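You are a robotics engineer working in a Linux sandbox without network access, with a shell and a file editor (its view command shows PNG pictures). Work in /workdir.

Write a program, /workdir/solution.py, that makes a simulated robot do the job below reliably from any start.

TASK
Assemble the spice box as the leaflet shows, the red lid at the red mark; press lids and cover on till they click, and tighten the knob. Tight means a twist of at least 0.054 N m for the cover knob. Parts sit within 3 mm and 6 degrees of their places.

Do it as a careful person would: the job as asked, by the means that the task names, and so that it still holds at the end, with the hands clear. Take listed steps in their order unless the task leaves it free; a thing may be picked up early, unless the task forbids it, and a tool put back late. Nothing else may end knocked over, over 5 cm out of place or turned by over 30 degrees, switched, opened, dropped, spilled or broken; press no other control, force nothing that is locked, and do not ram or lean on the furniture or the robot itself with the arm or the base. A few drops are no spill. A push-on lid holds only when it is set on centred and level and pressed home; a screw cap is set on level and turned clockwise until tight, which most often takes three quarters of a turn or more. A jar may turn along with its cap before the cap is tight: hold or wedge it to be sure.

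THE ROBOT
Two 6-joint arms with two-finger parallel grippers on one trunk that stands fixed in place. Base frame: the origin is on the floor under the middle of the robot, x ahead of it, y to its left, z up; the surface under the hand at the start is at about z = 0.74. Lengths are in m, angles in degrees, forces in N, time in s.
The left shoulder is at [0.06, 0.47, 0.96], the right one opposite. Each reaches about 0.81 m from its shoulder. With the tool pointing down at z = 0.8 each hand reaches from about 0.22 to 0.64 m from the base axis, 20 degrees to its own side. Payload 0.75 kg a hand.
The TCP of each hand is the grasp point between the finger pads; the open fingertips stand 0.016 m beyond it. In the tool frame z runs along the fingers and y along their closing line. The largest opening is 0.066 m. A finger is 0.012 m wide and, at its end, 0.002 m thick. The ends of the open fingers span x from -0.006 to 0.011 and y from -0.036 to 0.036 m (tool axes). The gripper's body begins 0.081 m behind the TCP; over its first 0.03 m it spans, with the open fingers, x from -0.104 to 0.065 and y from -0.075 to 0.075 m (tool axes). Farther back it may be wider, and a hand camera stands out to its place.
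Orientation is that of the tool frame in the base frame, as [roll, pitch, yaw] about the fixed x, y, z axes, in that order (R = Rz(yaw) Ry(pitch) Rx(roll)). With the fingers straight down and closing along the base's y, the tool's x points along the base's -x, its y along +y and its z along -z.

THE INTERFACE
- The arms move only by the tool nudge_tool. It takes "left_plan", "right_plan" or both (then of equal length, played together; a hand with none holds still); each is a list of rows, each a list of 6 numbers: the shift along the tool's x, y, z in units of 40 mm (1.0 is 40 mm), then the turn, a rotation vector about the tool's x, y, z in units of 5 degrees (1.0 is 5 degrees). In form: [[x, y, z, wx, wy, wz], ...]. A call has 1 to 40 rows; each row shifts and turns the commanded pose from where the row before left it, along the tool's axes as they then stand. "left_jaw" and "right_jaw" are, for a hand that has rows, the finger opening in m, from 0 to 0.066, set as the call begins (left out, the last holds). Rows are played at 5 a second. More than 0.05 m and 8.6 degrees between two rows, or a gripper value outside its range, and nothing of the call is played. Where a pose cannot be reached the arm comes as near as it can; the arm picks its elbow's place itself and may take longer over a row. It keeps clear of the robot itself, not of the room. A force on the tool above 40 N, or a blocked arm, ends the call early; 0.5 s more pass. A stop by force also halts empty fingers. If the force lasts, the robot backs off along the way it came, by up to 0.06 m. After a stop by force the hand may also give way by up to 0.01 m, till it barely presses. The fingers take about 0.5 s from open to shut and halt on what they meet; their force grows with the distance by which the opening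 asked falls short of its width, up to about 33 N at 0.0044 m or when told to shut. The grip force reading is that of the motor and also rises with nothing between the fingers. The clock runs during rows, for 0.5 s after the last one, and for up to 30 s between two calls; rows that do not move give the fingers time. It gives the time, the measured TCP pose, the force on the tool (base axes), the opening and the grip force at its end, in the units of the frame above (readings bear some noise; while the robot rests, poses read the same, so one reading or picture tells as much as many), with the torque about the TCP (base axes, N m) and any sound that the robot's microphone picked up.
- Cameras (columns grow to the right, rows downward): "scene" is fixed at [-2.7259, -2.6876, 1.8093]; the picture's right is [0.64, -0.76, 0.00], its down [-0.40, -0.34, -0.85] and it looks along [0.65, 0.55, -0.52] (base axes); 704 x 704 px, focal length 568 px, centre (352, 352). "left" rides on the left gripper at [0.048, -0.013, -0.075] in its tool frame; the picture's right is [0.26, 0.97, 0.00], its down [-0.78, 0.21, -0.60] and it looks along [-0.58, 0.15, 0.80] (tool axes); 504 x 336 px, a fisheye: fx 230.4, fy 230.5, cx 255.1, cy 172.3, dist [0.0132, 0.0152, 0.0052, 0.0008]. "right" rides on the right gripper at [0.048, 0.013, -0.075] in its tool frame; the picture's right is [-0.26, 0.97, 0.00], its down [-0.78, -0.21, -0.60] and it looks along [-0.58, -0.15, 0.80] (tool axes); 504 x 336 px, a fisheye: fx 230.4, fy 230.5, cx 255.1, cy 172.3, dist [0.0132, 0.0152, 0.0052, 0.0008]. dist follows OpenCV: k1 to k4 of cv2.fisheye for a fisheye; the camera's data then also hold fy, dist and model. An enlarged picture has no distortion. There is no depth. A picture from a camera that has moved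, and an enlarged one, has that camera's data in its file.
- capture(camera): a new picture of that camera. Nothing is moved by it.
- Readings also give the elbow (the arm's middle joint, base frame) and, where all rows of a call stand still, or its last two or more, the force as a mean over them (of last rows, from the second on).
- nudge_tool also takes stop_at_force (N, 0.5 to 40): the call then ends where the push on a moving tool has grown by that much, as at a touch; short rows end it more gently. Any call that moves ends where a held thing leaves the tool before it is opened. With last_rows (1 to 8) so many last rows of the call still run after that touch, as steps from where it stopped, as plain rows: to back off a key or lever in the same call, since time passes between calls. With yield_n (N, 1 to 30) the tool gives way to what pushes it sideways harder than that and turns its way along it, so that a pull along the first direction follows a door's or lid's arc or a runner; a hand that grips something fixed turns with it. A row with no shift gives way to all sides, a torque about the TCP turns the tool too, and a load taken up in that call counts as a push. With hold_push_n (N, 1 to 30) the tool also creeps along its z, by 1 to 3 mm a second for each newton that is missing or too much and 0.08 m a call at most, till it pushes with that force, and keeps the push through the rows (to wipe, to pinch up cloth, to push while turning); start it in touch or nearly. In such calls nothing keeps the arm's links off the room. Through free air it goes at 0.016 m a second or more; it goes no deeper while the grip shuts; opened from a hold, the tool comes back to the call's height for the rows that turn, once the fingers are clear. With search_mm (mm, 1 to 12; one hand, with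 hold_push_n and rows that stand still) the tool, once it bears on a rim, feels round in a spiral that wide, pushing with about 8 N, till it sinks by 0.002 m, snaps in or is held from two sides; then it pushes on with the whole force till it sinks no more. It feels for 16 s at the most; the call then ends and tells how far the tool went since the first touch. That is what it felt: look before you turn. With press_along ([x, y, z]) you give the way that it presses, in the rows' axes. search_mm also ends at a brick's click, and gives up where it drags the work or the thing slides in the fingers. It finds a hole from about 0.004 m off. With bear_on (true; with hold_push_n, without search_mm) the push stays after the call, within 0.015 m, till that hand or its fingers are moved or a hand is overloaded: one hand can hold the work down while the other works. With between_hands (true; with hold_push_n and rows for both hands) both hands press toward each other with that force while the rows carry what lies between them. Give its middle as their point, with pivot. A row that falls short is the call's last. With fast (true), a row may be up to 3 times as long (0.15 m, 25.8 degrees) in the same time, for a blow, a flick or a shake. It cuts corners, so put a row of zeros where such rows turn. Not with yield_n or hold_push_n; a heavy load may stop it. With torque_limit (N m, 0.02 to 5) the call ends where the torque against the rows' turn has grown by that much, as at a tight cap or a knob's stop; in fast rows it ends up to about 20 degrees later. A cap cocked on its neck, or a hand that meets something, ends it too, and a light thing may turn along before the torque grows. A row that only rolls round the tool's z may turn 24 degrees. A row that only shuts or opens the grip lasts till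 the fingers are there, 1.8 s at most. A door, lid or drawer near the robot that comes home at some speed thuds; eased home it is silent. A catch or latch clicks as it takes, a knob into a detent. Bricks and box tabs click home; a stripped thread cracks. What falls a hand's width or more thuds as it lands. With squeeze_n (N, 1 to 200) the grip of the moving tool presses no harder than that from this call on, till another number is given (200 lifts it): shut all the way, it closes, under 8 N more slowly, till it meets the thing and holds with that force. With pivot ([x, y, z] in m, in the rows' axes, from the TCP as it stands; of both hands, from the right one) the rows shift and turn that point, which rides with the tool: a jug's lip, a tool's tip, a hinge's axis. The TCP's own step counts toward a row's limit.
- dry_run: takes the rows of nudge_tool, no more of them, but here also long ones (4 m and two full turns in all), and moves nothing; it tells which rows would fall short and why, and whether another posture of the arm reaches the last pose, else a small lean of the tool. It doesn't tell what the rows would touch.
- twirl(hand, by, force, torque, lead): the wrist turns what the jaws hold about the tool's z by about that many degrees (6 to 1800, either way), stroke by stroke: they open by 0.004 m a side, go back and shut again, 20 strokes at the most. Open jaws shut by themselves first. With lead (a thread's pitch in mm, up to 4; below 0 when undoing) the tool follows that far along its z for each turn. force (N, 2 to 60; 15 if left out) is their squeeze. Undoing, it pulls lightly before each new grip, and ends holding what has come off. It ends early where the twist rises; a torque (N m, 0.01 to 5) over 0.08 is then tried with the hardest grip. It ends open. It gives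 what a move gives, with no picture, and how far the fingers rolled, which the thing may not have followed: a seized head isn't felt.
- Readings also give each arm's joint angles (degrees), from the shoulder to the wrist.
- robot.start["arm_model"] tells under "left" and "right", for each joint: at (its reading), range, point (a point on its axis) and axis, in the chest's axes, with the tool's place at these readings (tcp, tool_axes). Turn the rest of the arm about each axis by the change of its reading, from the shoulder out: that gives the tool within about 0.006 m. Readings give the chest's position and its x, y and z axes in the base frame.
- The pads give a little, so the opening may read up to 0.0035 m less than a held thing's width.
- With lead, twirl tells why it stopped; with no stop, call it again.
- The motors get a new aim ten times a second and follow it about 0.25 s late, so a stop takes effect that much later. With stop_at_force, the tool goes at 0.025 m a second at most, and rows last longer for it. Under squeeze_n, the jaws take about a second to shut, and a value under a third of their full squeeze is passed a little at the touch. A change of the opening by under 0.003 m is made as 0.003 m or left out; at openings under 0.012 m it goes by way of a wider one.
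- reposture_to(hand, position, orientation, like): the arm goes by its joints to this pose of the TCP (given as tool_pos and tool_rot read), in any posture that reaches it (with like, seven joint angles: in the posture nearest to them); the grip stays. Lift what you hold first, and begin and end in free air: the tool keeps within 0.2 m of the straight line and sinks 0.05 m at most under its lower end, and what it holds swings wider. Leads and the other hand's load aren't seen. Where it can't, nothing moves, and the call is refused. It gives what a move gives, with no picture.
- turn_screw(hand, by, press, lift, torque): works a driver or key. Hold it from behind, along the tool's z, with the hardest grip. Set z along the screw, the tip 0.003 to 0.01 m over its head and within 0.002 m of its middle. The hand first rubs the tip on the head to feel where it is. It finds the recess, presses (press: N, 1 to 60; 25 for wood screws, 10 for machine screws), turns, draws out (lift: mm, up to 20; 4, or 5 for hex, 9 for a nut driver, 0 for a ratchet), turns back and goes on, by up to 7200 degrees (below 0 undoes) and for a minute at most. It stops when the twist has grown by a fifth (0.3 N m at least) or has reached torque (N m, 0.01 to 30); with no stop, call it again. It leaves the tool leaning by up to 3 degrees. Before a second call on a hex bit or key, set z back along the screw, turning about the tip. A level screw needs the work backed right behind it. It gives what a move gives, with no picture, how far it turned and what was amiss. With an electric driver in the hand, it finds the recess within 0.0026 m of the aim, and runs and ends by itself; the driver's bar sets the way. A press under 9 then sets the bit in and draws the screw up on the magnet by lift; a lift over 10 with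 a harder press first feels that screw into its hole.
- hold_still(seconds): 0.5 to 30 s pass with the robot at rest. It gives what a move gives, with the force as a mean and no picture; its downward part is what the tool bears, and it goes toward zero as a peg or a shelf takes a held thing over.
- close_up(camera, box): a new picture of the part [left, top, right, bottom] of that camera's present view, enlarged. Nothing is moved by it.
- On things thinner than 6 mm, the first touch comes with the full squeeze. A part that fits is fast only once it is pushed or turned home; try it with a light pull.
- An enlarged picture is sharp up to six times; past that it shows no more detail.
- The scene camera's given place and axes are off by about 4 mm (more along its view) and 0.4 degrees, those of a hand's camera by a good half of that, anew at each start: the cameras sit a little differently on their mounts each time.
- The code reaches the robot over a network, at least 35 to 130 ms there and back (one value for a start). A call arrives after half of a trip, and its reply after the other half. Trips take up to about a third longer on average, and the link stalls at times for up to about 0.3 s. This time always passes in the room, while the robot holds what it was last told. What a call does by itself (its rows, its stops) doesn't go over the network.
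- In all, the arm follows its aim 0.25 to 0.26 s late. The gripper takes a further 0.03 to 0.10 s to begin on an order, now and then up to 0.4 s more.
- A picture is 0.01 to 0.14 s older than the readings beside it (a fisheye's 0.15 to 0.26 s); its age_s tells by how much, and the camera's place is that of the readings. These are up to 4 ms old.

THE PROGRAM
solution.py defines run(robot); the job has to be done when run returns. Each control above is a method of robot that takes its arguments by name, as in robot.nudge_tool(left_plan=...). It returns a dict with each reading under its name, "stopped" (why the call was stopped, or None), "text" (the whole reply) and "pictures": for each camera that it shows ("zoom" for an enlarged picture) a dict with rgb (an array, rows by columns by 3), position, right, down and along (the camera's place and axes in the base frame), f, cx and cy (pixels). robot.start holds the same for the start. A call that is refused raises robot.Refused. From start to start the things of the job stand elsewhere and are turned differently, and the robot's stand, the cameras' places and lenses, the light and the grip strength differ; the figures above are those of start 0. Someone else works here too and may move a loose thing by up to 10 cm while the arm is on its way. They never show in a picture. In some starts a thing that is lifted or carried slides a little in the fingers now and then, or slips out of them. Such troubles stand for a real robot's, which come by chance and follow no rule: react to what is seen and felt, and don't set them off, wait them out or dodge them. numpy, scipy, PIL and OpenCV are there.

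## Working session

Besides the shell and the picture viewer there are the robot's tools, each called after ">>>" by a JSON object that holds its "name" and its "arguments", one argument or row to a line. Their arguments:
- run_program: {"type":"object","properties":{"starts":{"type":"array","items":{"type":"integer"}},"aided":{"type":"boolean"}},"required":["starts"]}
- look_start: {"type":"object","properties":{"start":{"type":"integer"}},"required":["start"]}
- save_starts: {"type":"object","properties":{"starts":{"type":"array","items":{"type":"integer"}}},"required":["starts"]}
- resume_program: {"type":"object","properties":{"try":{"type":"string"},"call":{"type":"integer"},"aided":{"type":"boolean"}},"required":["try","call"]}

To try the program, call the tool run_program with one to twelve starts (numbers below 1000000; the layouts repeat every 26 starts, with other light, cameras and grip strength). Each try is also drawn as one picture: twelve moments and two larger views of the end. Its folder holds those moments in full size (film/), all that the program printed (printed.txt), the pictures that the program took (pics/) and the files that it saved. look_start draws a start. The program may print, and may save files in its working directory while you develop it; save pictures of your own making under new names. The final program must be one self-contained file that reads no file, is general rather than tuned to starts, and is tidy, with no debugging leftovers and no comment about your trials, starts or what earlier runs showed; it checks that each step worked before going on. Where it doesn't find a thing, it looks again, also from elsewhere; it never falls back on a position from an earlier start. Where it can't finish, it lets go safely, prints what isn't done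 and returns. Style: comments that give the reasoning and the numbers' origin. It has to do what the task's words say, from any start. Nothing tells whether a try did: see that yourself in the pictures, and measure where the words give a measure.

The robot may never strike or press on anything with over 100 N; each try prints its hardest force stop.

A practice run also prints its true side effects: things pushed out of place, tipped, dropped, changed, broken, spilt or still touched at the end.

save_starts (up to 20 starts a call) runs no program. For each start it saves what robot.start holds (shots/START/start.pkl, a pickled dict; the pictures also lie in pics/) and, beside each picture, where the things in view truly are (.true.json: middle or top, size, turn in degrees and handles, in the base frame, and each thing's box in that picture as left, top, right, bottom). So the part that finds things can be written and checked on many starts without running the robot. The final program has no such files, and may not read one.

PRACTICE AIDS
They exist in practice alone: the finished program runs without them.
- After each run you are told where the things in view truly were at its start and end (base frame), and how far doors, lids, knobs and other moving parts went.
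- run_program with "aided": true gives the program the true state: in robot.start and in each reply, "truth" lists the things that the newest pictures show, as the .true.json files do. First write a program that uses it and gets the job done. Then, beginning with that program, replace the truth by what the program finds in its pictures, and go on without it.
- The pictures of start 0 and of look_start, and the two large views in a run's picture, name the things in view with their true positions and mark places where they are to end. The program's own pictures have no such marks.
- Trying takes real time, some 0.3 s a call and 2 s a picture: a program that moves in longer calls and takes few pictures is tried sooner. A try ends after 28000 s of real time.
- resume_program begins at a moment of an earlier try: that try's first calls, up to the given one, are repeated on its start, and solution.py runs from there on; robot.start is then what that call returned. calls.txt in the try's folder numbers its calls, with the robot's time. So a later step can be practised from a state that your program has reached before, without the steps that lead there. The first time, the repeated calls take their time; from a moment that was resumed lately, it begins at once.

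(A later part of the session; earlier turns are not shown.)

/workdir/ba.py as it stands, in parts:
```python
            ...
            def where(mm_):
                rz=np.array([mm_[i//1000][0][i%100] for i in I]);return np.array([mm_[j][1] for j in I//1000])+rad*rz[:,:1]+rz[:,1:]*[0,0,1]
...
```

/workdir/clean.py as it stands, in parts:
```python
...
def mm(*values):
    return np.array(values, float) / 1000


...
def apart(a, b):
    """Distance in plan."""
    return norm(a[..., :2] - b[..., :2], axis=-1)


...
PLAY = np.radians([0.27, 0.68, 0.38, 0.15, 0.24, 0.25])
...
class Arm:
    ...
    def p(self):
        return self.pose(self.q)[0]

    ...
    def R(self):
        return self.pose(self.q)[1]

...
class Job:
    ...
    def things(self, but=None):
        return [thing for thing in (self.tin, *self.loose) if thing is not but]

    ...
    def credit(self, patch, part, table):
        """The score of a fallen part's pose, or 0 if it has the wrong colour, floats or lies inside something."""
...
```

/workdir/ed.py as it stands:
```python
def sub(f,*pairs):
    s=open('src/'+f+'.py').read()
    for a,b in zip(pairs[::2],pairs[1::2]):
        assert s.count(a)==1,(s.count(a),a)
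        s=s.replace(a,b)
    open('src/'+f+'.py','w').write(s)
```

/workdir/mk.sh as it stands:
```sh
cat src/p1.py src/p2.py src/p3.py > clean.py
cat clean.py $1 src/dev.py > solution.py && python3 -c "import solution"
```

```bash
cd /workdir && sed -n 1,380p src/p3.py
```

```text
# ------------------------------------------------------------------ the job

# Heights of a part's foot over the tin's, measured in pictures: where it first meets its seat, and home.
CUP_ENTRY, CUP_HOME = mm(15, 4)
LID_ENTRY, LID_HOME = mm(49, 43)
COVER_ENTRY, COVER_HOME = mm(33, 20.3)
KNOB_ENTRY, KNOB_ON_STUD, KNOB_HOME = COVER_HOME + mm(75, 70.5, 64.8)
PUSHES = (8, 18, 28, 38, 48)              # N asked; friction leaves 35 of the last, and a push fit takes up to 25
TWIST = 0.1                               # N m; nearly twice the 0.054 asked, as the reading is rough
TILTS, TURNS = np.arange(-10, 46, 5), np.arange(-90, 91, 10)          # of the hand; flatter, it sees too little
# Where to look for things, on the left half of the area and mirrored on the right. Worked out from the
# cameras' fields less the fingers: one round shows 97 % of the area, and three show it at least twice.
SPOTS = np.c_[mm((420, 60), (620, 40), (620, 180), (580, 340), (320, 360), (300, 140)), np.full(6, TABLE)]
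WANTED = [(CUP, None)] * 7 + [(LID, colour) for colour in LID_SEATS] + [(COVER, None), (KNOB, None)]
AWKWARD = 5                               # the cost of a move at which a second grip is worth thinking of
# A way to move a part: the tool's axes to take it and to put it, and the spot on the table if it goes to one.
Move = namedtuple('Move', 'cost arm part take put spot')
# Least scores of fit(). In the open a part reaches 0.2 to 0.6 and a look-alike under 0.17. At its
# known place it still shows 0.09 in the hand's shade, against 0.02 for bare table.
FOUND, STILL_THERE = 0.18, 0.06
LID_FOUND = 0.31                          # a lid reaches 0.35 or more, and an open cup up to 0.28 of a lid's outline
FALLEN_FOUND = 0.45                       # least credit(): a fallen part gets 0.5 to 0.9, and clutter seldom 0.4


def grip_point(part, R):
    """TCP for tool axes R: the pads on the part's axis, the fingertips at its grip height and off what it lies on."""
    axis = part.R[:, 2]
    ahead = np.maximum(0.005, (axis @ R @ (PAD - FINGER[:2]).T).max(-1))
    p = part.X + np.multiply.outer(part.kind.grip + ahead, axis) - R @ PAD
    p[..., 2] += np.maximum(0, max(TABLE, part.hull()[:, 2].min()) + 0.006 - fingertips(p, R))
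    return p


def fingertips(p, R):
    """Their height."""
    return p[..., 2] + (R @ FINGER[:2].T)[..., 2, :].min(-1)


def colour_name(view, points, table):
    """The lid colour seen at the points, if any."""
    rgb = view.colour(points) / table * BEIGE
    tint = rgb / max(rgb.max(), 0.5) @ np.exp(2j * np.pi * np.arange(3) / 3)      # saturation and hue
    if abs(tint) < 0.2:                   # the table has 0.24, black and white up to 0.13, the others 0.5 or more
        return 'black' if rgb.max() < 0.7 else 'white' if rgb.max() > 1.05 else None
    misses = {name: abs((np.angle(tint, deg=True) - hue + 180) % 360 - 180) for name, hue in HUES.items()}
    name = min(misses, key=misses.get)
    return name if abs(tint) > 0.4 and misses[name] < 15 else None


def upright(part, about):
    """The part stood upright without moving its point 'about'."""
    R = swing(part.R[:, 2], UP) @ part.R
    return part.at(part.point(about) - R @ about, R)


class Job:
    def __init__(self, robot):
        self.arms = [Arm(robot, 'right'), Arm(robot, 'left')]
        self.arm = self.arms[0]           # the one at work; the other is parked
        self.tin = None
        self.loose = []                   # parts that lie about
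        self.ground = []                  # points where things were seen standing: between them there is table
        self.origin = None                # where and how the held part can be set down if its step fails
        self.tried = []                   # the arm and tool axes of this step's earlier tries
        self.goal = None                  # sort, colour and place of the part that is being fitted
        self.lost = None                  # where the hand was when a step failed
        self.search_turns = cycle((0, -40, -20))      # of the hand, so that no search repeats the last one's views
        self.tight = False

    def use(self, arm):
        if arm is not self.arm:
            self.arm.park()
        self.arm = arm
        return arm

    def things(self, but=None):
        return [thing for thing in (self.tin, *self.loose) if thing is not but]

    def near(self, part):
        """The things that may hide some of the part."""
        return [thing for thing in self.things() if 0.02 < apart(thing.X, part.X) < thing.kind.radius + 0.15]

    # -------------------------------------------------------------- finding things

    def rounds(self):
        """Go from spot to spot, then again turned to either side."""
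        for turn in (0, 35, -35):
            for arm in sorted(self.arms, key=lambda arm: arm is not self.arm):
                for X in SPOTS * [1, np.sign(arm.shoulder[1]), 1]:
                    self.use(arm).face(X, 5, turn)
                    yield

    def sight_tin(self, lean):
        """The tin as the hand now sees it, turned to its red mark, and the picture; None if it is not in sight."""
        view, guesses = self.arm.look(), []
        for guess in Plan(view).tin():
            if self.tin:                  # it looks the same every sixth of a turn, but what is in it does not
                sixths = np.round((bearing(self.tin.R[:, 0]) - bearing(guess.R[:, 0])) / 60)
                guess = self.tin.at(guess.X, guess.R @ yawed(60 * sixths))
            guesses.append(fit(view, guess, 4, (lean, lean, 3)))
        tin = max(guesses, key=lambda guess: guess.score, default=None)
        if tin is None or tin.score < STILL_THERE:
            return None, None
        view = self.arm.look(tin.X + 0.02 * UP, 0.125)
        tin = fit(view, tin, 2, (lean, lean, 1))
        # The mark is a 36 mm long red stretch of the rim; steel and table have a redness under 0.1.
        mark = np.c_[np.full(9, 100.7), np.linspace(-10, 10, 9), np.full(9, 32)] / 1000
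        red, green, _ = np.array([view.colour(tin.point(mark @ R.T)) for R in yawed(np.arange(6) * 60)]).T
        redness = np.nan_to_num((red - green) / (red + green + 20))
        if redness.max() > 0.2:
            tin.R = tin.R @ yawed(60 * redness.argmax())
        elif not self.tin:
            return None, None
        return (tin, view) if tin.score > FOUND else (None, None)

    def find_tin(self, lean):
        for _ in self.rounds():
            tin, _ = self.sight_tin(lean)
            if tin:
                self.tin = upright(tin, ZERO)
                return
        raise Trouble('the tin was not found')

    def calibrate(self):
        """Learn how each tool is off its readings: the tin must come out upright and in one place in all views."""
        sightings = []
        for arm in sorted(self.arms, key=lambda arm: arm is not self.arm):
            count = 0
            for tilt, turn in ((5, 0), (10, 45), (30, 0), (10, -45), (20, -20), (20, 20), (0, 20)):
                self.use(arm).face(self.tin.X, tilt, turn, 0.25)
                if arm.camera_score < 0.85:
                    arm.check_camera()
                tin, view = self.sight_tin(3)
                if tin:
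                    sightings.append([arm, view, view.R.T @ (tin.X - view.t), view.R.T @ tin.R])
                    count += 1
                if count == 4:
                    break
            if count < 2:
                raise Trouble(f'the {arm.name} hand did not get the tin in sight')

        def misses(x):
            # Scales: what the task gives for the errors, and how well one picture tells the tin's pose.
            for arm, values in zip(self.arms, x[:18].reshape(2, 9)):
                arm.errors, arm.offset = np.radians(2.5) * values[:6], 0.004 * values[6:]
            self.tin = self.tin.at(np.r_[x[18:20], TABLE], yawed(x[20]))
            result = [x[:18]]
            for arm, view, X, R in sightings:
                arm.mounted(view)
                result += [(view.t + view.R @ X - self.tin.X) / 0.002,
                           np.degrees(turn_of(view.R @ R @ self.tin.R.T)) / [0.5, 0.5, 0.3]]
            return np.concatenate(result)
        x = np.r_[np.zeros(18), self.tin.X[:2], bearing(self.tin.R[:, 0])]
        for _ in range(2):                # the second time the fits start from upright, where they go wrong least
            x = least_squares(misses, x, loss='soft_l1', f_scale=2, x_scale='jac').x
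            misses(x)
            for sighting in sightings:
                view = sighting[1]
                tin = fit(view, self.tin.at(view.t + view.R @ sighting[2]), 2, 0.7)
                sighting[2:] = view.R.T @ (tin.X - view.t), view.R.T @ tin.R

    def missing(self):
        wanted = WANTED[len(self.tin.contents):]
        for part in self.loose:
            if (part.kind, part.colour) in wanted:
                wanted.remove((part.kind, part.colour))
        return wanted

    def scan(self):
        """Add the parts in sight: round edges name places, and an enlarged picture of each decides."""
        plan = Plan(self.arm.look())
        table = plan.table_colour()
        # Lids go first, as their colours tell them from all else. The numbers are the least that
        # the rings of true parts score, and how many places are worth an enlarged picture.
        for kind, least, most in ((LID, 0.6, 9), (COVER, 0.22, 2), (KNOB, 0.5, 2), (CUP, 0.33, 9)):
            for X in plan.places(kind, least):
                part = Part(kind, X)
                if any(apart(X, thing.X) < kind.radius + thing.kind.radius - 0.006 for thing in self.things()):
                    continue
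                if kind is LID:
                    part.colour = colour_name(plan.view, part.point(circle(0.017, 0.009)), table)
                if kind is KNOB and colour_name(plan.view, part.point(circle(0.008, 0.026)), table) != 'black':
                    continue
                if (kind, part.colour) not in self.missing() or most == 0:
                    continue
                most -= 1
                part = measure(self.look_at(part), part, (4, 4, 1.5), 0.5, self.near(part))
                sure = part.score * min(1, part.shown / 0.85) > (LID_FOUND if kind is LID else FOUND)
                if sure and abs(part.X[2] - TABLE) < 0.0045:
                    self.loose.append(part.at(np.r_[part.X[:2], TABLE], EYE))

    def survey(self):
        """Map the loose parts afresh."""
        self.loose = []
        for _ in self.rounds():
            self.scan()
            if not self.missing():
                break
        self.ground += [thing.hull()[:, :2] for thing in self.things()]

    def look_at(self, part):
        return self.arm.look(part.point(part.kind.height / 2 * UP), part.kind.radius + 0.025)

    def credit(self, patch, part, table):
        """The score of a fallen part's pose, or 0 if it has the wrong colour, floats or lies inside something."""
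        hull, blocks = part.hull(), np.vstack([thing.blocks() for thing in self.things()])
        middle, low = hull.mean(0), hull[:, 2].min()
        under = blocks[apart(blocks, middle) < blocks[:, 3] + part.kind.radius + 0.01]
        within = (apart(blocks, middle) < blocks[:, 3]) & (blocks[:, 2] > middle[2] + 0.003) & (blocks[:, 3] < 0.1)
        if not TABLE - 0.012 < low < max([TABLE, *under[:, 2]]) + 0.008 or within.any():     # depth is rough
            return 0.
        body = part.point(np.vstack([circle(radius / 2, z) for radius, z in part.kind.profiles[0]]))
        colour = colour_name(patch.view, body, table)
        fitting = colour == (part.colour or 'black') if part.kind in (LID, KNOB) else colour not in HUES
        # A cup looks much the same both ways up, and what slides out of the fingers falls foot first.
        return fitting * (patch.support(part) / 2 + part.score + 0.05 * part.R[2, 2])

    def search(self, X, turn, guesses=()):
        """The likeliest missing part round X on the table or on the tin, and its credit."""
        arm = self.use(min(self.arms, key=lambda arm: apart(X, arm.shoulder) - 0.1 * (arm is self.arm)))
        X = np.r_[X[:2], TABLE + 0.04]
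        if apart(X, self.tin.X) < TIN.radius:
            X[2] = max(X[2], self.tin.blocks()[:, 2].max() - 0.01)
        arm.face(X, 5, turn, 0.24)
        table, view = Plan(arm.look()).table_colour(), arm.look(X, 0.1)
        patch = Patch(view, X, [fit(view, self.tin, 3, 0.6), *self.loose])
        for kind, colour in dict.fromkeys(self.missing()):
            guesses += patch.poses(Part(kind, X, colour=colour))
        parts = [measure(view, guess, (3, 3, 10), 8, axes=swing(UP, unit(view.t - guess.X))) for guess in guesses]
        return max(((part, self.credit(patch, part, table)) for part in parts), key=lambda pair: pair[1], default=(None, 0))

    def find_fallen(self):
        """Search patch by patch, outward from where the part was lost. It has to show alike from two sides."""
        steps = np.arange(-4, 5) * 0.11
        patches = [X for X in self.lost + np.stack(np.meshgrid(steps, steps, 0), -1).reshape(-1, 3)
                   if ((X[:2] > AREA[0]) & (X[:2] < AREA[1])).all()]
        turn = next(self.search_turns)
        for X in sorted(patches, key=lambda X: apart(X, self.lost)):
            first, credit = self.search(X, turn)
            if credit > FALLEN_FOUND:
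                middle = first.hull().mean(0)
                part, credit = self.search(middle, turn + 40, (first,))
                if credit > FALLEN_FOUND and norm(part.hull().mean(0) - middle) < 0.015:
                    part.fallen = True
                    self.loose.append(part)
                    return part
        raise Trouble(f'the {self.missing()[0][0].name} was not found')

    # -------------------------------------------------------------- choosing a grip

    def grips(self, arm, part, opening, but, tilts=TILTS, turns=TURNS):
        """For each tilt against the part's axis, the cost and the tool axes of the best grip; infinite for none."""
        R = part.R @ arm.facing(part.X, np.repeat(tilts, len(turns)), np.tile(turns, len(tilts)))
        p = grip_point(part, R)
        # A little tilt keeps the hand's front camera off the leaflet; much of it gives a poor, flat view.
        tilt = np.degrees(np.arctan2(-R[:, 2, 0], -R[:, 2, 2]))
        turn = (bearing(R[:, :, 1].T) - bearing(part.X - arm.shoulder) + 90) % 360 - 180
        cost = ((tilt - 10) / 35) ** 2 + (turn / 60) ** 2
        cost += np.maximum(arm.strain(p, R), arm.strain(p + 0.09 * UP, R))
        cost[abs(R[:, 2, 1]) > 0.15] = np.inf                         # the fingers come straight down on either side
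        for other, earlier in self.tried:  # what went wrong once is better done a little differently
            cost += (other is arm) * (norm(turn_of(R @ earlier.T), axis=1) < np.radians(12))
        able = np.isfinite(cost)
        P = p[able, None] + hand_points(opening) @ R[able].swapaxes(1, 2)
        for block in np.vstack([STAND, [0, 0, TABLE, 100], *(thing.blocks() for thing in self.things(but))]):
            if able.any() and apart(block, part.X) < block[3] + 0.2:
                gap = np.hypot(np.maximum(apart(P, block) - block[3], 0), np.maximum(P[..., 2] - block[2], 0)).min(1)
                cost[able] += np.where(gap > 0.002, 2 * np.maximum(0, 1 - gap / 0.012) ** 2, np.inf)
        best = cost.reshape(len(tilts), -1).argmin(1) + len(turns) * np.arange(len(tilts))
        return cost[best], R[best]

    def leg(self, arm, part, X, start=None):
        """The best way for an arm to take the part to X, from where it stands or from another start."""
        taking, take = self.grips(arm, part if start is None else part.at(start), part.kind.opening, part)
        putting, put = self.grips(arm, part.at(X), part.kind.release, part)
        i = (taking + putting).argmin()   # the tilt has to be the same at both ends
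        return Move(taking[i] + putting[i], arm, part, take[i], put[i], None)

    def righting(self, arm, part, spot):
        """The best way to take a fallen part to a spot. The hand turns it by 90 degrees at most, so it may still lean."""
        before, after = np.arange(-10, 181, 10), np.arange(-10, 61, 10)
        taking, take = self.grips(arm, part, part.kind.opening, part, before, np.arange(-180, 180, 10))
        putting, put = self.grips(arm, part.at(spot, EYE), part.kind.opening, part, after)
        total = taking[:, None] + putting + abs(before[:, None] - after) / 4
        i, j = np.unravel_index(total.argmin(), total.shape)
        return Move(total[i, j], arm, part, take[i], put[j], spot)

    def free_spots(self, part):
        """Bare places on the table round the tin, those first that both arms reach best."""
        spots = np.vstack([self.tin.X + circle(TIN.radius + part.kind.radius + gap, 0, 36) for gap in (0.025, 0.06)])
        spots[:, 2] = TABLE
        free = Delaunay(np.vstack(self.ground)).find_simplex(spots[:, :2]) >= 0
        for thing in self.things(part):
            free &= apart(spots, thing.X) > thing.kind.radius + part.kind.radius + 0.02
        return sorted(spots[free], key=lambda X: max(apart(X, arm.shoulder) for arm in self.arms))

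    def direct(self, part, X):
        return min((self.leg(arm, part, X) for arm in self.arms), key=lambda move: move.cost)

    def relay(self, part, X):
        """The best move to a free spot from which the part can be taken on to X, costed for both."""
        moves = [Move(np.inf, None, part, None, None, None)]
        for spot in self.free_spots(part)[::2][:6]:
            move = self.direct(part, spot)
            if move.cost < np.inf:
                onward = min(self.leg(arm, part, X, spot).cost for arm in self.arms)
                moves.append(move._replace(cost=move.cost + onward + 1, spot=spot))
        return min(moves, key=lambda move: move.cost)

    def choose(self, parts, X):
        """Which part to take to X and how. If no arm reaches both ends well, it first goes to a spot between."""
        parts = sorted(parts, key=lambda part: apart(part.X, X))[:3]
        move = min((self.direct(part, X) for part in parts), key=lambda move: move.cost)
        if move.cost > AWKWARD:
            move = min(move, self.relay(move.part, X), key=lambda move: move.cost)
        if move.cost == np.inf:
            raise Trouble(f'there is no way to take the {move.part.kind.name} to its place')
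        return move

    # -------------------------------------------------------------- taking and carrying

    def headroom(self):
        """A height at which the TCP of an empty hand passes over everything."""
        return max(thing.blocks()[:, 2].max() for thing in self.things()) + 0.05

    def sight(self, part, shift):
        lean = 3 if part.fallen else 0.5
        found = measure(self.look_at(part), part, (shift, shift, min(shift, 3)), lean, self.near(part))
        if found.score < STILL_THERE:
            raise Trouble(f'the {part.kind.name} is not to be seen where it was')
        return found if part.fallen else upright(found, part.kind.grip * UP)

    def grasp(self, kind):
        self.arm.set_jaw(0)
        if not -0.005 < self.arm.width - kind.width < 0.002:          # the pads give by up to 3.5 mm
            raise Trouble(f'the fingers closed to {self.arm.width:.4f} m, which is not the {kind.name}')

    def pick(self, part, R, origin=None):
        arm, kind = self.arm, part.kind
        above = (part.hull()[:, 2].max() + 0.008 - fingertips(grip_point(part, R), R)) * UP
        arm.travel(grip_point(part, R) + above + 0.027 * UP, R, self.headroom(), kind.opening)
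        seen = self.sight(part, 5)
        for attempt in range(6):          # a second look also shows whether it still stands where it did
            arm.approach(grip_point(seen, R) + above, R, 0.3 if attempt else 0.7)
            seen = self.sight(seen, 2)
            # The pads are 10 mm wide, and the open fingers have 7 mm or more to spare on each side.
            miss = (arm.p - grip_point(seen, R)) * [1, 1, 0] @ R
            if abs(miss[0]) < 0.0025 and abs(miss[1]) < 0.003:
                break
        else:
            raise Trouble(f'the hand does not come to rest over the {kind.name}')
        arm.sink(grip_point(seen, R), R)
        self.grasp(kind)
        self.loose.remove(part)
        self.origin = origin or (seen.X, R)
        arm.held = seen.at(arm.R.T @ (seen.X - arm.p), arm.R.T @ seen.R)
        arm.move((arm.p + 0.02 * UP, R), step=0.01)
        self.in_hand(arm.look(arm.p, kind.radius + 0.03), gain=-1)

    def in_hand(self, view, others=(), gain=0.06):
        """Measure the held part. The fingers centre it and square it, but it may slide and swivel between them.

        Steel before steel misleads, so the pose known so far stands unless a new one scores more by gain.
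        """
        arm, kind, known = self.arm, self.arm.held.kind, self.arm.load()
        R = swing(arm.held.R[:, 2], unit(arm.held.R[:, 2] * [1, 0, 1])) @ arm.held.R
        X = arm.held.point(kind.grip * UP) * [1, 0, 1] - kind.grip * R[:, 2]
        swivel = 0.1 if kind is KNOB else 3                           # too little of the knob shows to tell its lean
        part = measure(view, known.at(arm.p + arm.R @ X, arm.R @ R), (3, 0.25, 3), (0.2, swivel, 0.2), others, arm.R)
        known.score = measure(view, known, 0.01, 0.01, others).score
        if part.score < known.score + gain:
            return known
        arm.held = part.at(arm.R.T @ (part.X - arm.p), arm.R.T @ part.R)
        return part

    def holding_at(self, X, R):
        """The tool pose, with axes near R, that has the held part upright at X; a fallen one leans as R has it."""
        held = self.arm.held
```

```bash
cd /workdir && sed -n '381,$p' src/p3.py; cat ed.py
```

```text
        if not held.fallen:
            R = swing(R @ held.R[:, 2], UP) @ R
        return np.r_[(X - R @ held.X)[:2], X[2] - (held.hull() @ R[2]).min()], R

    def carry(self, X, R):
        """Take the held part's foot to X, 25 mm over what stands on the way."""
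        arm = self.arm
        p, R = self.holding_at(X, R)
        way = np.array([point for point, _ in arm.route((arm.p, arm.R), (p, R), 40)])
        room = arm.held.kind.radius + (0.2 if arm.held.fallen else 0.04)      # a hand laid flat comes as low as its load
        tops = [block[2] for thing in self.things() for block in thing.blocks() if apart(way, block).min() < block[3] + room]
        arm.travel(p, R, max([TABLE, *tops]) + 0.025 + p[2] - X[2])

    def let_go(self, opening):
        arm = self.arm
        arm.held = None
        arm.set_jaw(opening)
        arm.move(arm.eased(arm.p + 0.04 * UP, arm.R), step=0.01)

    def set_down(self, X, R):
        """Stand the held part on the table."""
        arm, part = self.arm, self.arm.held
        self.carry(X + 0.025 * UP, R)
        self.in_hand(arm.look(arm.p, part.kind.radius + 0.03))
        arm.approach(*self.holding_at(X + 0.008 * UP, R), 0.8)
        arm.sink(*self.holding_at(X, R), push=2)
        self.let_go(part.kind.opening if part.fallen else part.kind.release)

    def stand_up(self, part):
        """Take a fallen part to a free spot and turn it so far that it drops onto its foot, or next time will."""
        if part.kind is LID and part.R[2, 2] < 0.6:
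            part.kind = OVERTURNED_LID
        moves = [self.righting(arm, part, spot) for spot in self.free_spots(part)[::3][:6] for arm in self.arms]
        move = min(moves, key=lambda move: move.cost, default=None)
        if move is None or move.cost == np.inf:
            raise Trouble(f'there is no way to take up the fallen {part.kind.name}')
        arm = self.use(move.arm)
        self.tried.append((arm, move.take))
        self.pick(part, move.take, (move.spot, move.put))
        above = np.r_[move.spot[:2], self.headroom() + 0.03]
        arm.travel(*arm.eased(above, arm.facing(above, 10)), above[2])        # the wrist unwinds on the way
        self.lost = move.spot
        self.set_down(move.spot, move.put)

    # -------------------------------------------------------------- fitting parts

    def offset(self, place, doubt):
        """From one picture of both: the held part's foot less a place in the tin."""
        kind = self.arm.held.kind
        view = self.arm.look(self.tin.point(place) + 0.01 * UP, {COVER: 0.16, KNOB: 0.08}.get(kind, 0.11))
        tin = fit(view, self.tin, doubt, (0.6, 0.6, doubt / 2), [self.arm.load()])
        if tin.score < STILL_THERE:
            raise Trouble('the tin is not to be seen where it was')
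        self.tin = upright(tin, place)
        return self.in_hand(view, [tin]).X - tin.point(place)

    def line_up(self, place, R):
        """Bring the held part's foot 4 mm over a place in the tin: to 1 mm, or at last to the 2 that chamfers take up."""
        for attempt in range(10):
            self.arm.approach(*self.holding_at(self.tin.point(place) + 0.004 * UP, R), 0.3 if attempt else 0.7)
            if norm(self.offset(place, 1.5)[:2]) < 0.001 + 0.0001 * attempt:
                return
        raise Trouble(f'the {self.arm.held.kind.name} does not come in line with its place')

    def lower(self, place, R):
        """Let a cup or the knob down; it is in if its foot gets to the place."""
        for push in (0, 6, 12):           # N; the knob often hangs on the stud's chamfer at first
            self.arm.sink(*self.holding_at(self.tin.point(place), R), push)
            miss = self.offset(place, 1.5)
            if miss[2] < 0.0022 and norm(miss[:2]) < 0.003:
                return True
        return False

    def press(self, place, R):
        """Push a lid or the cover on, harder each time, till it snaps; but not while it rides on the rim."""
        pose = self.holding_at(self.tin.point(place) + 0.001 * UP, R)
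        for push in PUSHES:
            reply = self.arm.sink(*pose, push, may_stop=True)
            riding = push > PUSHES[0] and self.arm.p[2] > pose[0][2] + 0.0018     # one that is in is within 1 mm
            if 'snap' in reply['text'] or reply['stopped'] or riding:
                break
        return 'snap' in reply['text']

    def install(self, seat, entry, home, R):
        arm, kind = self.arm, self.arm.held.kind
        entry, home = seat + entry * UP, seat + home * UP
        self.goal = kind, arm.held.colour, home
        for _ in range(3):
            self.carry(self.tin.point(entry) + {CUP: 0.045, COVER: 0.04}.get(kind, 0.028) * UP, R)
            self.offset(entry, 4)
            self.line_up(entry, R)
            if self.press(home, R) if kind in (LID, COVER) else self.lower(home, R):
                break
            arm.move((arm.p + 0.016 * UP, arm.R), step=0.004)         # straight out, or the tin is dragged along
        else:
            raise Trouble(f'the {kind.name} does not go home')
        pose, arm.held = self.holding_at(self.tin.point(home), R), None
        self.tin.take_in(kind, home)
        arm.sink(*pose)                   # no push is left when the fingers open
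        if kind is COVER:
            self.draw_near()
        self.let_go(kind.release)
        self.check_last()
        self.goal = None

    def screwing_arm(self):
        """The arm that best holds its hand upright over the knob, and how far the box had better come toward it."""
        X, needs = self.tin.point((KNOB_ON_STUD + 0.03) * UP), []
        for arm in self.arms:
            shifts = np.outer(np.arange(0, 0.2, 0.004), unit((arm.shoulder - X) * [1, 1, 0]))
            easy = arm.strain(X + shifts, np.tile(arm.facing(X, 0), (len(shifts), 1, 1))) < 0.1
            needs.append((arm, shifts[np.argmax(easy) if easy.any() else -1]))
        return min(needs, key=lambda need: norm(need[1]))

    def draw_near(self):
        """Slide the closed box by its boss into that arm's reach, by 30 mm at most, so that it keeps its place."""
        arm, shift = self.arm, self.screwing_arm()[1]
        if norm(shift) > 0.005:
            before = arm.p
            arm.move((before + unit(shift) * min(norm(shift), 0.03), arm.R), step=0.004)
            self.tin = self.tin.at(self.tin.X + (arm.p - before) * [1, 1, 0])

    def dropped_in(self):
        """Whether a part that was lost over its place has dropped into it."""
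        if not self.goal or self.goal[:2] not in self.missing():
            return False
        kind, colour, home = self.goal
        self.arm.face(self.tin.point(home), 10, 0, 0.2)
        self.tin.take_in(kind, home)
        try:
            self.check_last(4, LID_FOUND if kind is LID else FOUND)
        except Trouble:
            return False
        if kind in (LID, COVER):          # it has not snapped in, so it is taken up from there and fitted again
            self.tin.take_out_last()
            self.loose.append(Part(kind, self.tin.point(home), colour=colour))
        self.goal = None
        return True

    def check_last(self, doubt=2.5, least=2 * STILL_THERE):
        """See that the part last fitted is in its place, if need be from other sides as well. Returns its height."""
        kind, home = self.tin.contents[-1]
        slack, yaw = np.full(3, 1.5), 1
        if kind is KNOB:                  # it may be anywhere on its thread, and the box may have turned with it
            home, slack, yaw = (KNOB_ON_STUD + KNOB_HOME) / 2 * UP, np.array([0.7, 0.7, 3]), 4
        rest = self.tin.at(self.tin.X)
        rest.take_out_last()
        for turn in (0, 30, -30):
            if turn:
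                self.arm.face(rest.point(home), 10, turn, 0.2)
            view = self.arm.look(rest.point(home + kind.height / 2 * UP), kind.radius + 0.06)
            part = Part(kind, rest.point(home))
            rest = upright(fit(view, rest, 4 if turn else doubt, (0.6, 0.6, yaw), [part]), home)
            part = measure(view, part.at(rest.point(home)), slack, 0.5, [rest])
            miss = part.X - rest.point(home)
            if part.score > least and norm(miss[:2]) < 0.003 and abs(miss[2]) < slack[2] / 500:
                self.tin = self.tin.at(rest.X, rest.R)
                return home[2] + miss[2]
        self.tin = rest
        raise Trouble(f'the {kind.name} is not seen in its place')

    def fetch(self, move):
        self.use(move.arm)
        self.tried += [(move.arm, move.take), (move.arm, move.put)]
        self.pick(move.part, move.take)
        if move.spot is not None:
            self.set_down(move.spot, move.put)
            self.loose.append(self.sight(move.part.at(move.spot), 4))

    def add(self, kind, colour, seat, entry, home):
        """Fetch a part and fit it."""
        for _ in range(3):
            parts = [part for part in self.loose if (part.kind, part.colour) == (kind, colour)]
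            if not parts:
                raise Trouble(f'the {kind.name} was not found')
            move = self.choose(parts, self.tin.point(seat + home * UP))
            self.fetch(move)
            if move.spot is None:
                return self.install(seat, entry, home, move.put)
        raise Trouble(f'the {kind.name} did not get to its place')

    def bring_out_lids(self):
        """A lid close behind the tin is reached across it. That is easier before the cups stand in the way."""
        empty, full = self.tin, self.tin.at(self.tin.X)
        for seat in SEATS:
            full.take_in(CUP, seat + CUP_HOME * UP)
        for lid in [part for part in self.loose if part.kind is LID]:
            X = full.point(SEATS[LID_SEATS[lid.colour]] + LID_HOME * UP)
            self.tin = full
            later = self.direct(lid, X).cost
            self.tin = empty
            if later > AWKWARD and (move := self.relay(lid, X)).cost < later:
                self.fetch(move)

    def stroke(self, height, degrees, step):
        """Grip the knob afresh, its foot being that high in the box, and turn it. Tells if the twist stopped it."""
        arm = self.arm
        arm.set_jaw(KNOB.opening)
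        arm.roll(-160 - np.degrees(arm.q[5]) * arm.clockwise, 20)     # the joint's range ends at 175 degrees
        # With the fingertips 11 mm over the foot, the pads are on the rim and clear of the cover's boss.
        p, R = arm.eased(self.tin.point((height + 0.011 + FINGER[0, 2]) * UP), swing(arm.R[:, 2], -UP) @ arm.R)
        for attempt in range(6):
            if apart(arm.p, p) < 0.002 and abs(arm.p[2] - p[2]) < 0.003 and norm(arm.R[:, 2] - R[:, 2]) < np.radians(1.2):
                break
            arm.approach(p, R, 0.5)
        else:
            raise Trouble('the hand does not come to rest round the knob')
        self.grasp(KNOB)
        return 'torque' in (arm.roll(degrees, step, torque_limit=TWIST, may_stop=True)['stopped'] or '')

    def tighten(self):
        """Screw the knob down by strokes of the last joint, with the hand upright on the stud's axis."""
        X = self.tin.point((KNOB_ON_STUD + 0.045) * UP)
        arm = self.use(self.screwing_arm()[0])
        arm.travel(X + 0.025 * UP, arm.facing(X, 10), self.headroom(), 0.066)
        self.check_last(4)
        arm.move(arm.eased(self.tin.point((KNOB_ON_STUD + 0.03) * UP), arm.facing(X, 0)), step=0.01)
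        height, tight = self.check_last(1.5), False
        for _ in range(12):               # six turns of a 1 mm thread take seven strokes
            # A stop in a fast stroke may be the box's inertia, so a slow twist has to stop as well.
            tight = self.stroke(height, 320, 10) and self.stroke(height, 20, 2)
            if tight:
                break
            height = max(KNOB_HOME, height - 0.001 * 320 / 360)
        arm.set_jaw(KNOB.opening)
        arm.roll(-np.degrees(arm.q[5]) * arm.clockwise, 20)
        arm.move((arm.p + 0.04 * UP, arm.facing(X, 10)), step=0.01)
        self.tight = tight and self.check_last(4) < KNOB_HOME + 0.002
        if not self.tight:
            raise Trouble('the knob is not tight')

    # -------------------------------------------------------------- the whole

    def free_hand(self):
        """Put back what the hand holds, and rise."""
        arm = self.arm
        if arm.held:
            self.set_down(*self.origin)
        else:
            self.let_go(min(max(arm.width, 0.025) + 0.007, 0.066))

    def prepare(self):
        for arm in self.arms:
            arm.park()
            arm.check_camera()
        self.find_tin(3)
        self.calibrate()
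        self.survey()

    def take_stock(self):
        """After a failure: empty the hand, find everything again, and stand up what has fallen."""
        self.free_hand()
        if not self.ground:
            return
        self.find_tin(0.6)
        for _ in range(4):
            self.survey()
            if not self.missing() or self.dropped_in():
                return
            self.stand_up(self.find_fallen())
        raise Trouble('a fallen part does not stay upright')

    def centre_cup(self):
        self.bring_out_lids()
        self.add(CUP, None, SEATS[0], CUP_ENTRY, CUP_HOME)

    def outer_cup(self):
        """Far seats first, so that the camera behind the hand has a free view."""
        free = [seat for seat in SEATS if all(apart(seat, place) > 0 for _, place in self.tin.contents)]
        seat = max(free, key=lambda seat: apart(self.tin.point(seat), self.arms[1].shoulder))
        self.add(CUP, None, seat, CUP_ENTRY, CUP_HOME)

    def steps(self):
        """What is still to be done, in the leaflet's order, going by what the tin holds."""
        steps = [('finding the parts', self.prepare),
                 ('the centre cup', self.centre_cup),
                 *((f'outer cup {k}', self.outer_cup) for k in range(1, 7)),
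                 *((f'the {colour} lid', partial(self.add, LID, colour, SEATS[seat], LID_ENTRY, LID_HOME))
                   for colour, seat in LID_SEATS.items()),
                 ('the cover', partial(self.add, COVER, None, ZERO, COVER_ENTRY, COVER_HOME)),
                 ('the knob', partial(self.add, KNOB, None, ZERO, KNOB_ENTRY, KNOB_ON_STUD)),
                 ('tightening the knob', self.tighten)]
        return steps[1 + len(self.tin.contents) + self.tight:] if self.ground else steps

    def withdraw(self):
        """Leave the work with both hands empty and clear of it."""
        for step in (self.free_hand, self.free_hand, partial(self.let_go, 0.066), self.arm.park):
            try:
                if self.arm.held or self.arm.width < 0.04 or step == self.arm.park:
                    step()
            except Trouble as trouble:
                print(f'withdrawing: {trouble}')

    def run(self):
        """Go through the steps; each may fail five times."""
        failures, in_order = Counter(), True
        while (steps := self.steps()) and failures[steps[0][0]] < 6:
            name, step = steps[0]
            try:
                if in_order:
                    step()
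                    self.tried = []
                else:
                    self.take_stock()
                in_order = True
            except Trouble as trouble:
                print(f'{name}: {trouble}')
                failures[name] += 1
                if in_order:
                    in_order, self.lost = False, self.arm.p
        self.withdraw()
        print('Not done: ' + ', '.join(name for name, _ in steps) + '.' if steps else 'The spice box is assembled.')


def run(robot):
    Job(robot).run()
def sub(f,*pairs):
    s=open('src/'+f+'.py').read()
    for a,b in zip(pairs[::2],pairs[1::2]):
        assert s.count(a)==1,(s.count(a),a)
        s=s.replace(a,b)
    open('src/'+f+'.py','w').write(s)
```

```bash
cd /workdir && cp -r src src_v6 && PYTHONPATH=. python3 - <<'EOF'
from ed import sub
sub('p1',"""TIP_EDGES = mm(((10.6, 7.9, 5), (8.2, 2.4, 16.5)), ((8.2, 0, 16.5), (-1.4, 0, 16.3)), ((-1.4, 0, 16.3), (-11, 2.7, -10)))""",
"""TIP_EDGES = mm(((10.6, 7.9, 5), (8.2, 2.4, 16.5)), ((8.2, 0, 16.5), (-1.4, 0, 16.3)),
               ((-1.4, 0, 16.3), (-11, 2.7, -10)))""")
sub('p2',"""        self.p0, self.R0 = np.array(model['tcp']) + chest, Rotation.from_matrix(np.array(model['tool_axes']).T).as_matrix()
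""","""        self.p0 = np.array(model['tcp']) + chest
        self.R0 = Rotation.from_matrix(np.array(model['tool_axes']).T).as_matrix()
""",
"""            running, lead, last = np.where(side, side, running), np.where(side, side * PLAY, lead), np.where(side, q, last)
""","""            running, lead, last = np.where(side, [side, side * PLAY, q], [running, lead, last])
""")
sub('p3',"""        return max(((part, self.credit(patch, part, table)) for part in parts), key=lambda pair: pair[1], default=(None, 0))
""","""        pairs = [(part, self.credit(patch, part, table)) for part in parts]
        return max(pairs, key=lambda pair: pair[1], default=(None, 0))
""",
'''"""The best way to take a fallen part to a spot. The hand turns it by 90 degrees at most, so it may still lean."""''',
'''"""The best way to take a fallen part to a spot. It turns by 90 degrees at most, so it may still lean."""''',
"""        room = arm.held.kind.radius + (0.2 if arm.held.fallen else 0.04)      # a hand laid flat comes as low as its load
        tops = [block[2] for thing in self.things() for block in thing.blocks() if apart(way, block).min() < block[3] + room]
""","""        room = arm.held.kind.radius + (0.2 if arm.held.fallen else 0.04)      # a hand laid flat is as low as its load
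        blocks = np.vstack([thing.blocks() for thing in self.things()])
        tops = [block[2] for block in blocks if apart(way, block).min() < block[3] + room]
""",
'''"""Bring the held part's foot 4 mm over a place in the tin: to 1 mm, or at last to the 2 that chamfers take up."""''',
'''"""Bring the held part's foot 4 mm over a place in the tin: to 1 mm, at last to the 2 that chamfers take up."""''',
"""            if apart(arm.p, p) < 0.002 and abs(arm.p[2] - p[2]) < 0.003 and norm(arm.R[:, 2] - R[:, 2]) < np.radians(1.2):
""","""            lean = np.degrees(norm(arm.R[:, 2] - R[:, 2]))
            if apart(arm.p, p) < 0.002 and abs(arm.p[2] - p[2]) < 0.003 and lean < 1.2:
""")
EOF
sh mk.sh; awk 'length>120' clean.py; wc -l clean.py; python3 - <<'EOF'
import numpy as np
side=np.array([1,0,-1.,0,1,0]); q=np.arange(6.); r=np.ones(6)*7; l=np.ones(6)*8; la=np.ones(6)*9
a,b,c=np.where(side,[side,side*2,q],[r,l,la]); print(a,b,c)
EOF
python3 -m pyflakes clean.py 2>/dev/null | head
```

```text
1541 clean.py
[ 1.  7. -1.  7.  1.  7.] [ 2.  8. -2.  8.  2.  8.] [0. 9. 2. 9. 4. 9.]
```

>>> {"name": "run_program", "arguments": {
  "starts": [78,79,82,85,89],
  "aided": true
}}

```text
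start 78: the program ran to its end; ended at 988 s after 563 calls; force stops 0; side effects: none; picture: runs/047_start78/film.png
truly, at the start (base frame, m): spice tin middle [0.406, 0.014, 0.756], turned -91.0 degrees; spice cup middle [0.331, 0.172, 0.762], turned 104.0 degrees; spice cup middle [0.476, 0.222, 0.762], turned 6.0 degrees; spice cup middle [0.561, 0.364, 0.762], turned -8.0 degrees; spice cup middle [0.244, 0.273, 0.762], turned -89.0 degrees; spice cup middle [0.244, 0.171, 0.762], turned 20.0 degrees; spice cup middle [0.326, 0.284, 0.762], turned 157.0 degrees; spice cup middle [0.454, 0.296, 0.762], turned 158.0 degrees; red cup lid middle [0.594, -0.09, 0.751], turned -41.0 degrees; yellow cup lid middle [0.558, 0.164, 0.751], turned -93.0 degrees; green cup lid middle [0.624, -0.289, 0.751], turned -92.0 degrees; black cup lid middle [0.557, -0.007, 0.751], turned -91.0 degrees; white cup lid middle [0.575, 0.282, 0.751], turned -89.0 degrees; blue cup lid middle [0.596, 0.088, 0.751], turned -79.0 degrees; orange cup lid middle [0.575, -0.182, 0.751], turned -147.0 degrees; clear cover middle [0.386, -0.227, 0.777], turned -86.0 degrees
truly, at the end (base frame, m): spice tin middle [0.406, 0.014, 0.756], turned -96.0 degrees; spice cup middle [0.405, 0.014, 0.766], turned 94.0 degrees; spice cup middle [0.431, -0.044, 0.766], turned -22.0 degrees; spice cup middle [0.443, 0.065, 0.766], turned -67.0 degrees; spice cup middle [0.341, 0.02, 0.766], turned -126.0 degrees; spice cup middle [0.379, 0.072, 0.766], turned -39.0 degrees; spice cup middle [0.368, -0.038, 0.766], turned 130.0 degrees; spice cup middle [0.47, 0.007, 0.766], turned 107.0 degrees; red cup lid middle [0.341, 0.02, 0.794], turned -21.0 degrees; yellow cup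 lid middle [0.368, -0.038, 0.794], turned -123.0 degrees; green cup lid middle [0.431, -0.044, 0.794], turned -66.0 degrees; black cup lid middle [0.47, 0.007, 0.794], turned -98.0 degrees; white cup lid middle [0.443, 0.065, 0.794], turned -121.0 degrees; blue cup lid middle [0.379, 0.072, 0.794], turned -100.0 degrees; orange cup lid middle [0.405, 0.014, 0.794], turned -122.0 degrees; clear cover middle [0.406, 0.014, 0.798], turned -73.0 degrees
outer cup 2: the cup is not to be seen where it was
outer cup 3: the cup left the fingers
The spice box is assembled.
calls 563 cpu 97

start 79: the program ran to its end; ended at 827 s after 462 calls; force stops 0; side effects: none; picture: runs/047_start79/film.png
truly, at the start (base frame, m): spice tin middle [0.391, 0.001, 0.756], turned -88.0 degrees; spice cup middle [0.353, 0.209, 0.762], turned 95.0 degrees; spice cup middle [0.371, 0.295, 0.762], turned -122.0 degrees; spice cup middle [0.509, 0.354, 0.762], turned -157.0 degrees; spice cup middle [0.276, 0.264, 0.762], turned -107.0 degrees; spice cup middle [0.423, 0.383, 0.762], turned -57.0 degrees; spice cup middle [0.613, 0.34, 0.762], turned 67.0 degrees; spice cup middle [0.478, 0.162, 0.762], turned 47.0 degrees; red cup lid middle [0.55, -0.071, 0.751], turned 81.0 degrees; yellow cup lid middle [0.573, 0.185, 0.751], turned -83.0 degrees; green cup lid middle [0.597, -0.32, 0.751], turned 26.0 degrees; black cup lid middle [0.557, 0.012, 0.751], turned -12.0 degrees; white cup lid middle [0.504, 0.26, 0.751], turned -9.0 degrees; blue cup lid middle [0.574, 0.097, 0.751], turned -71.0 degrees; orange cup lid middle [0.575, -0.148, 0.751], turned -95.0 degrees; clear cover middle [0.405, -0.245, 0.777], turned -91.0 degrees
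truly, at the end (base frame, m): spice tin middle [0.383, -0.004, 0.756], turned -93.0 degrees; spice cup middle [0.412, -0.062, 0.766], turned 107.0 degrees; spice cup middle [0.418, 0.049, 0.766], turned -166.0 degrees; spice cup middle [0.447, -0.008, 0.766], turned 165.0 degrees; spice cup middle [0.32, -0.001, 0.766], turned -118.0 degrees; spice cup middle [0.349, -0.059, 0.766], turned -129.0 degrees; spice cup middle [0.354, 0.052, 0.766], turned 21.0 degrees; spice cup middle [0.383, -0.005, 0.766], turned 23.0 degrees; red cup lid middle [0.32, -0.001, 0.794], turned 96.0 degrees; yellow cup lid middle [0.349, -0.059, 0.794], turned -119.0 degrees; green cup lid middle [0.412, -0.062, 0.794], turned 55.0 degrees; black cup lid middle [0.447, -0.008, 0.794], turned -24.0 degrees; white cup lid middle [0.418, 0.049, 0.794], turned -37.0 degrees; blue cup lid middle [0.354, 0.052, 0.794], turned -94.0 degrees; orange cup lid middle [0.383, -0.005, 0.794], turned -77.0 degrees; clear cover middle [0.383, -0.004, 0.798], turned -74.0 degrees
The spice box is assembled.
calls 462 cpu 75

start 82: the program ran to its end; ended at 929 s after 535 calls; force stops 0; side effects: none; picture: runs/047_start82/film.png
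truly, at the start (base frame, m): spice tin middle [0.411, 0.069, 0.756], turned -95.0 degrees; spice cup middle [0.452, 0.314, 0.762], turned 73.0 degrees; spice cup middle [0.312, 0.258, 0.762], turned -85.0 degrees; spice cup middle [0.308, 0.34, 0.762], turned -68.0 degrees; spice cup middle [0.501, 0.233, 0.762], turned 128.0 degrees; spice cup middle [0.613, 0.41, 0.762], turned 51.0 degrees; spice cup middle [0.411, 0.403, 0.762], turned -100.0 degrees; spice cup middle [0.527, 0.321, 0.762], turned -83.0 degrees; red cup lid middle [0.632, -0.018, 0.751], turned -63.0 degrees; yellow cup lid middle [0.611, 0.235, 0.751], turned -167.0 degrees; green cup lid middle [0.572, -0.224, 0.751], turned -78.0 degrees; black cup lid middle [0.62, 0.065, 0.751], turned -79.0 degrees; white cup lid middle [0.656, 0.316, 0.751], turned 176.0 degrees; blue cup lid middle [0.649, 0.149, 0.751], turned -67.0 degrees; orange cup lid middle [0.584, -0.133, 0.751], turned -99.0 degrees; clear cover middle [0.405, -0.186, 0.777], turned -94.0 degrees
truly, at the end (base frame, m): spice tin middle [0.408, 0.068, 0.756], turned -97.0 degrees; spice cup middle [0.472, 0.06, 0.766], turned 61.0 degrees; spice cup middle [0.433, 0.01, 0.766], turned -96.0 degrees; spice cup middle [0.383, 0.127, 0.766], turned -140.0 degrees; spice cup middle [0.408, 0.069, 0.766], turned 106.0 degrees; spice cup middle [0.345, 0.076, 0.766], turned -2.0 degrees; spice cup middle [0.447, 0.118, 0.766], turned -163.0 degrees; spice cup middle [0.37, 0.017, 0.766], turned -74.0 degrees; red cup lid middle [0.345, 0.076, 0.794], turned -61.0 degrees; yellow cup lid middle [0.37, 0.017, 0.794], turned 159.0 degrees; green cup lid middle [0.433, 0.01, 0.794], turned -53.0 degrees; black cup lid middle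 [0.472, 0.06, 0.794], turned -70.0 degrees; white cup lid middle [0.447, 0.118, 0.794], turned 147.0 degrees; blue cup lid middle [0.383, 0.127, 0.794], turned -104.0 degrees; orange cup lid middle [0.408, 0.069, 0.794], turned -77.0 degrees; clear cover middle [0.408, 0.068, 0.798], turned -58.0 degrees
outer cup 6: the cup left the fingers
The spice box is assembled.
calls 535 cpu 87

start 85: the program ran to its end; ended at 828 s after 440 calls; force stops 0; side effects: none; picture: runs/047_start85/film.png
truly, at the start (base frame, m): spice tin middle [0.388, 0.01, 0.756], turned -97.0 degrees; spice cup middle [0.312, 0.187, 0.762], turned 71.0 degrees; spice cup middle [0.41, 0.297, 0.762], turned -75.0 degrees; spice cup middle [0.495, 0.184, 0.762], turned -35.0 degrees; spice cup middle [0.393, 0.174, 0.762], turned -80.0 degrees; spice cup middle [0.309, 0.39, 0.762], turned -92.0 degrees; spice cup middle [0.68, 0.265, 0.762], turned -150.0 degrees; spice cup middle [0.433, 0.383, 0.762], turned 161.0 degrees; red cup lid middle [0.56, -0.075, 0.751], turned -81.0 degrees; yellow cup lid middle [0.585, 0.184, 0.751], turned -37.0 degrees; green cup lid middle [0.616, -0.276, 0.751], turned -177.0 degrees; black cup lid middle [0.576, 0.012, 0.751], turned 31.0 degrees; white cup lid middle [0.537, 0.33, 0.751], turned -167.0 degrees; blue cup lid middle [0.587, 0.099, 0.751], turned -97.0 degrees; orange cup lid middle [0.561, -0.174, 0.751], turned -177.0 degrees; clear cover middle [0.401, -0.234, 0.777], turned -89.0 degrees
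truly, at the end (base frame, m): spice tin middle [0.386, 0.009, 0.756], turned -99.0 degrees; spice cup middle [0.449, -0.002, 0.766], turned 77.0 degrees; spice cup middle [0.346, -0.041, 0.766], turned -89.0 degrees; spice cup middle [0.409, -0.051, 0.766], turned -59.0 degrees; spice cup middle [0.386, 0.009, 0.766], turned -94.0 degrees; spice cup middle [0.322, 0.019, 0.766], turned -136.0 degrees; spice cup middle [0.363, 0.069, 0.766], turned 165.0 degrees; spice cup middle [0.427, 0.058, 0.766], turned 96.0 degrees; red cup lid middle [0.322, 0.019, 0.794], turned -61.0 degrees; yellow cup lid middle [0.346, -0.041, 0.794], turned -71.0 degrees; green cup lid middle [0.409, -0.051, 0.794], turned -147.0 degrees; black cup lid middle [0.449, -0.002, 0.794], turned 21.0 degrees; white cup lid middle [0.427, 0.058, 0.794], turned 161.0 degrees; blue cup lid middle [0.363, 0.069, 0.794], turned -113.0 degrees; orange cup lid middle [0.386, 0.009, 0.794], turned -154.0 degrees; clear cover middle [0.386, 0.009, 0.798], turned -70.0 degrees
The spice box is assembled.
calls 440 cpu 73

start 89: the program ran to its end; ended at 858 s after 471 calls; force stops 0; side effects: none; picture: runs/047_start89/film.png
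truly, at the start (base frame, m): spice tin middle [0.412, 0.022, 0.756], turned -90.0 degrees; spice cup middle [0.335, 0.181, 0.762], turned -96.0 degrees; spice cup middle [0.335, 0.262, 0.762], turned -58.0 degrees; spice cup middle [0.54, 0.261, 0.762], turned -131.0 degrees; spice cup middle [0.313, 0.346, 0.762], turned -14.0 degrees; spice cup middle [0.434, 0.261, 0.762], turned 138.0 degrees; spice cup middle [0.466, 0.372, 0.762], turned -153.0 degrees; spice cup middle [0.566, 0.389, 0.762], turned -44.0 degrees; red cup lid middle [0.609, -0.061, 0.751], turned -90.0 degrees; yellow cup lid middle [0.566, 0.167, 0.751], turned 110.0 degrees; green cup lid middle [0.586, -0.31, 0.751], turned 108.0 degrees; black cup lid middle [0.56, 0.02, 0.751], turned -91.0 degrees; white cup lid middle [0.66, 0.3, 0.751], turned -6.0 degrees; blue cup lid middle [0.596, 0.091, 0.751], turned -90.0 degrees; orange cup lid middle [0.645, -0.148, 0.751], turned -114.0 degrees; clear cover middle [0.416, -0.234, 0.777], turned -11.0 degrees
truly, at the end (base frame, m): spice tin middle [0.41, 0.019, 0.756], turned -91.0 degrees; spice cup middle [0.41, 0.019, 0.766], turned -100.0 degrees; spice cup middle [0.377, -0.036, 0.766], turned -88.0 degrees; spice cup middle [0.474, 0.017, 0.766], turned -146.0 degrees; spice cup middle [0.347, 0.02, 0.766], turned -35.0 degrees; spice cup middle [0.441, -0.037, 0.766], turned 113.0 degrees; spice cup middle [0.443, 0.073, 0.766], turned 157.0 degrees; spice cup middle [0.379, 0.075, 0.766], turned -97.0 degrees; red cup lid middle [0.347, 0.02, 0.794], turned -68.0 degrees; yellow cup lid middle [0.377, -0.036, 0.794], turned 83.0 degrees; green cup lid middle [0.441, -0.037, 0.794], turned 138.0 degrees; black cup lid middle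 [0.474, 0.017, 0.794], turned -79.0 degrees; white cup lid middle [0.443, 0.073, 0.794], turned -37.0 degrees; blue cup lid middle [0.379, 0.075, 0.794], turned -107.0 degrees; orange cup lid middle [0.41, 0.019, 0.794], turned -91.0 degrees; clear cover middle [0.41, 0.019, 0.798], turned 7.0 degrees
The spice box is assembled.
calls 471 cpu 75
```

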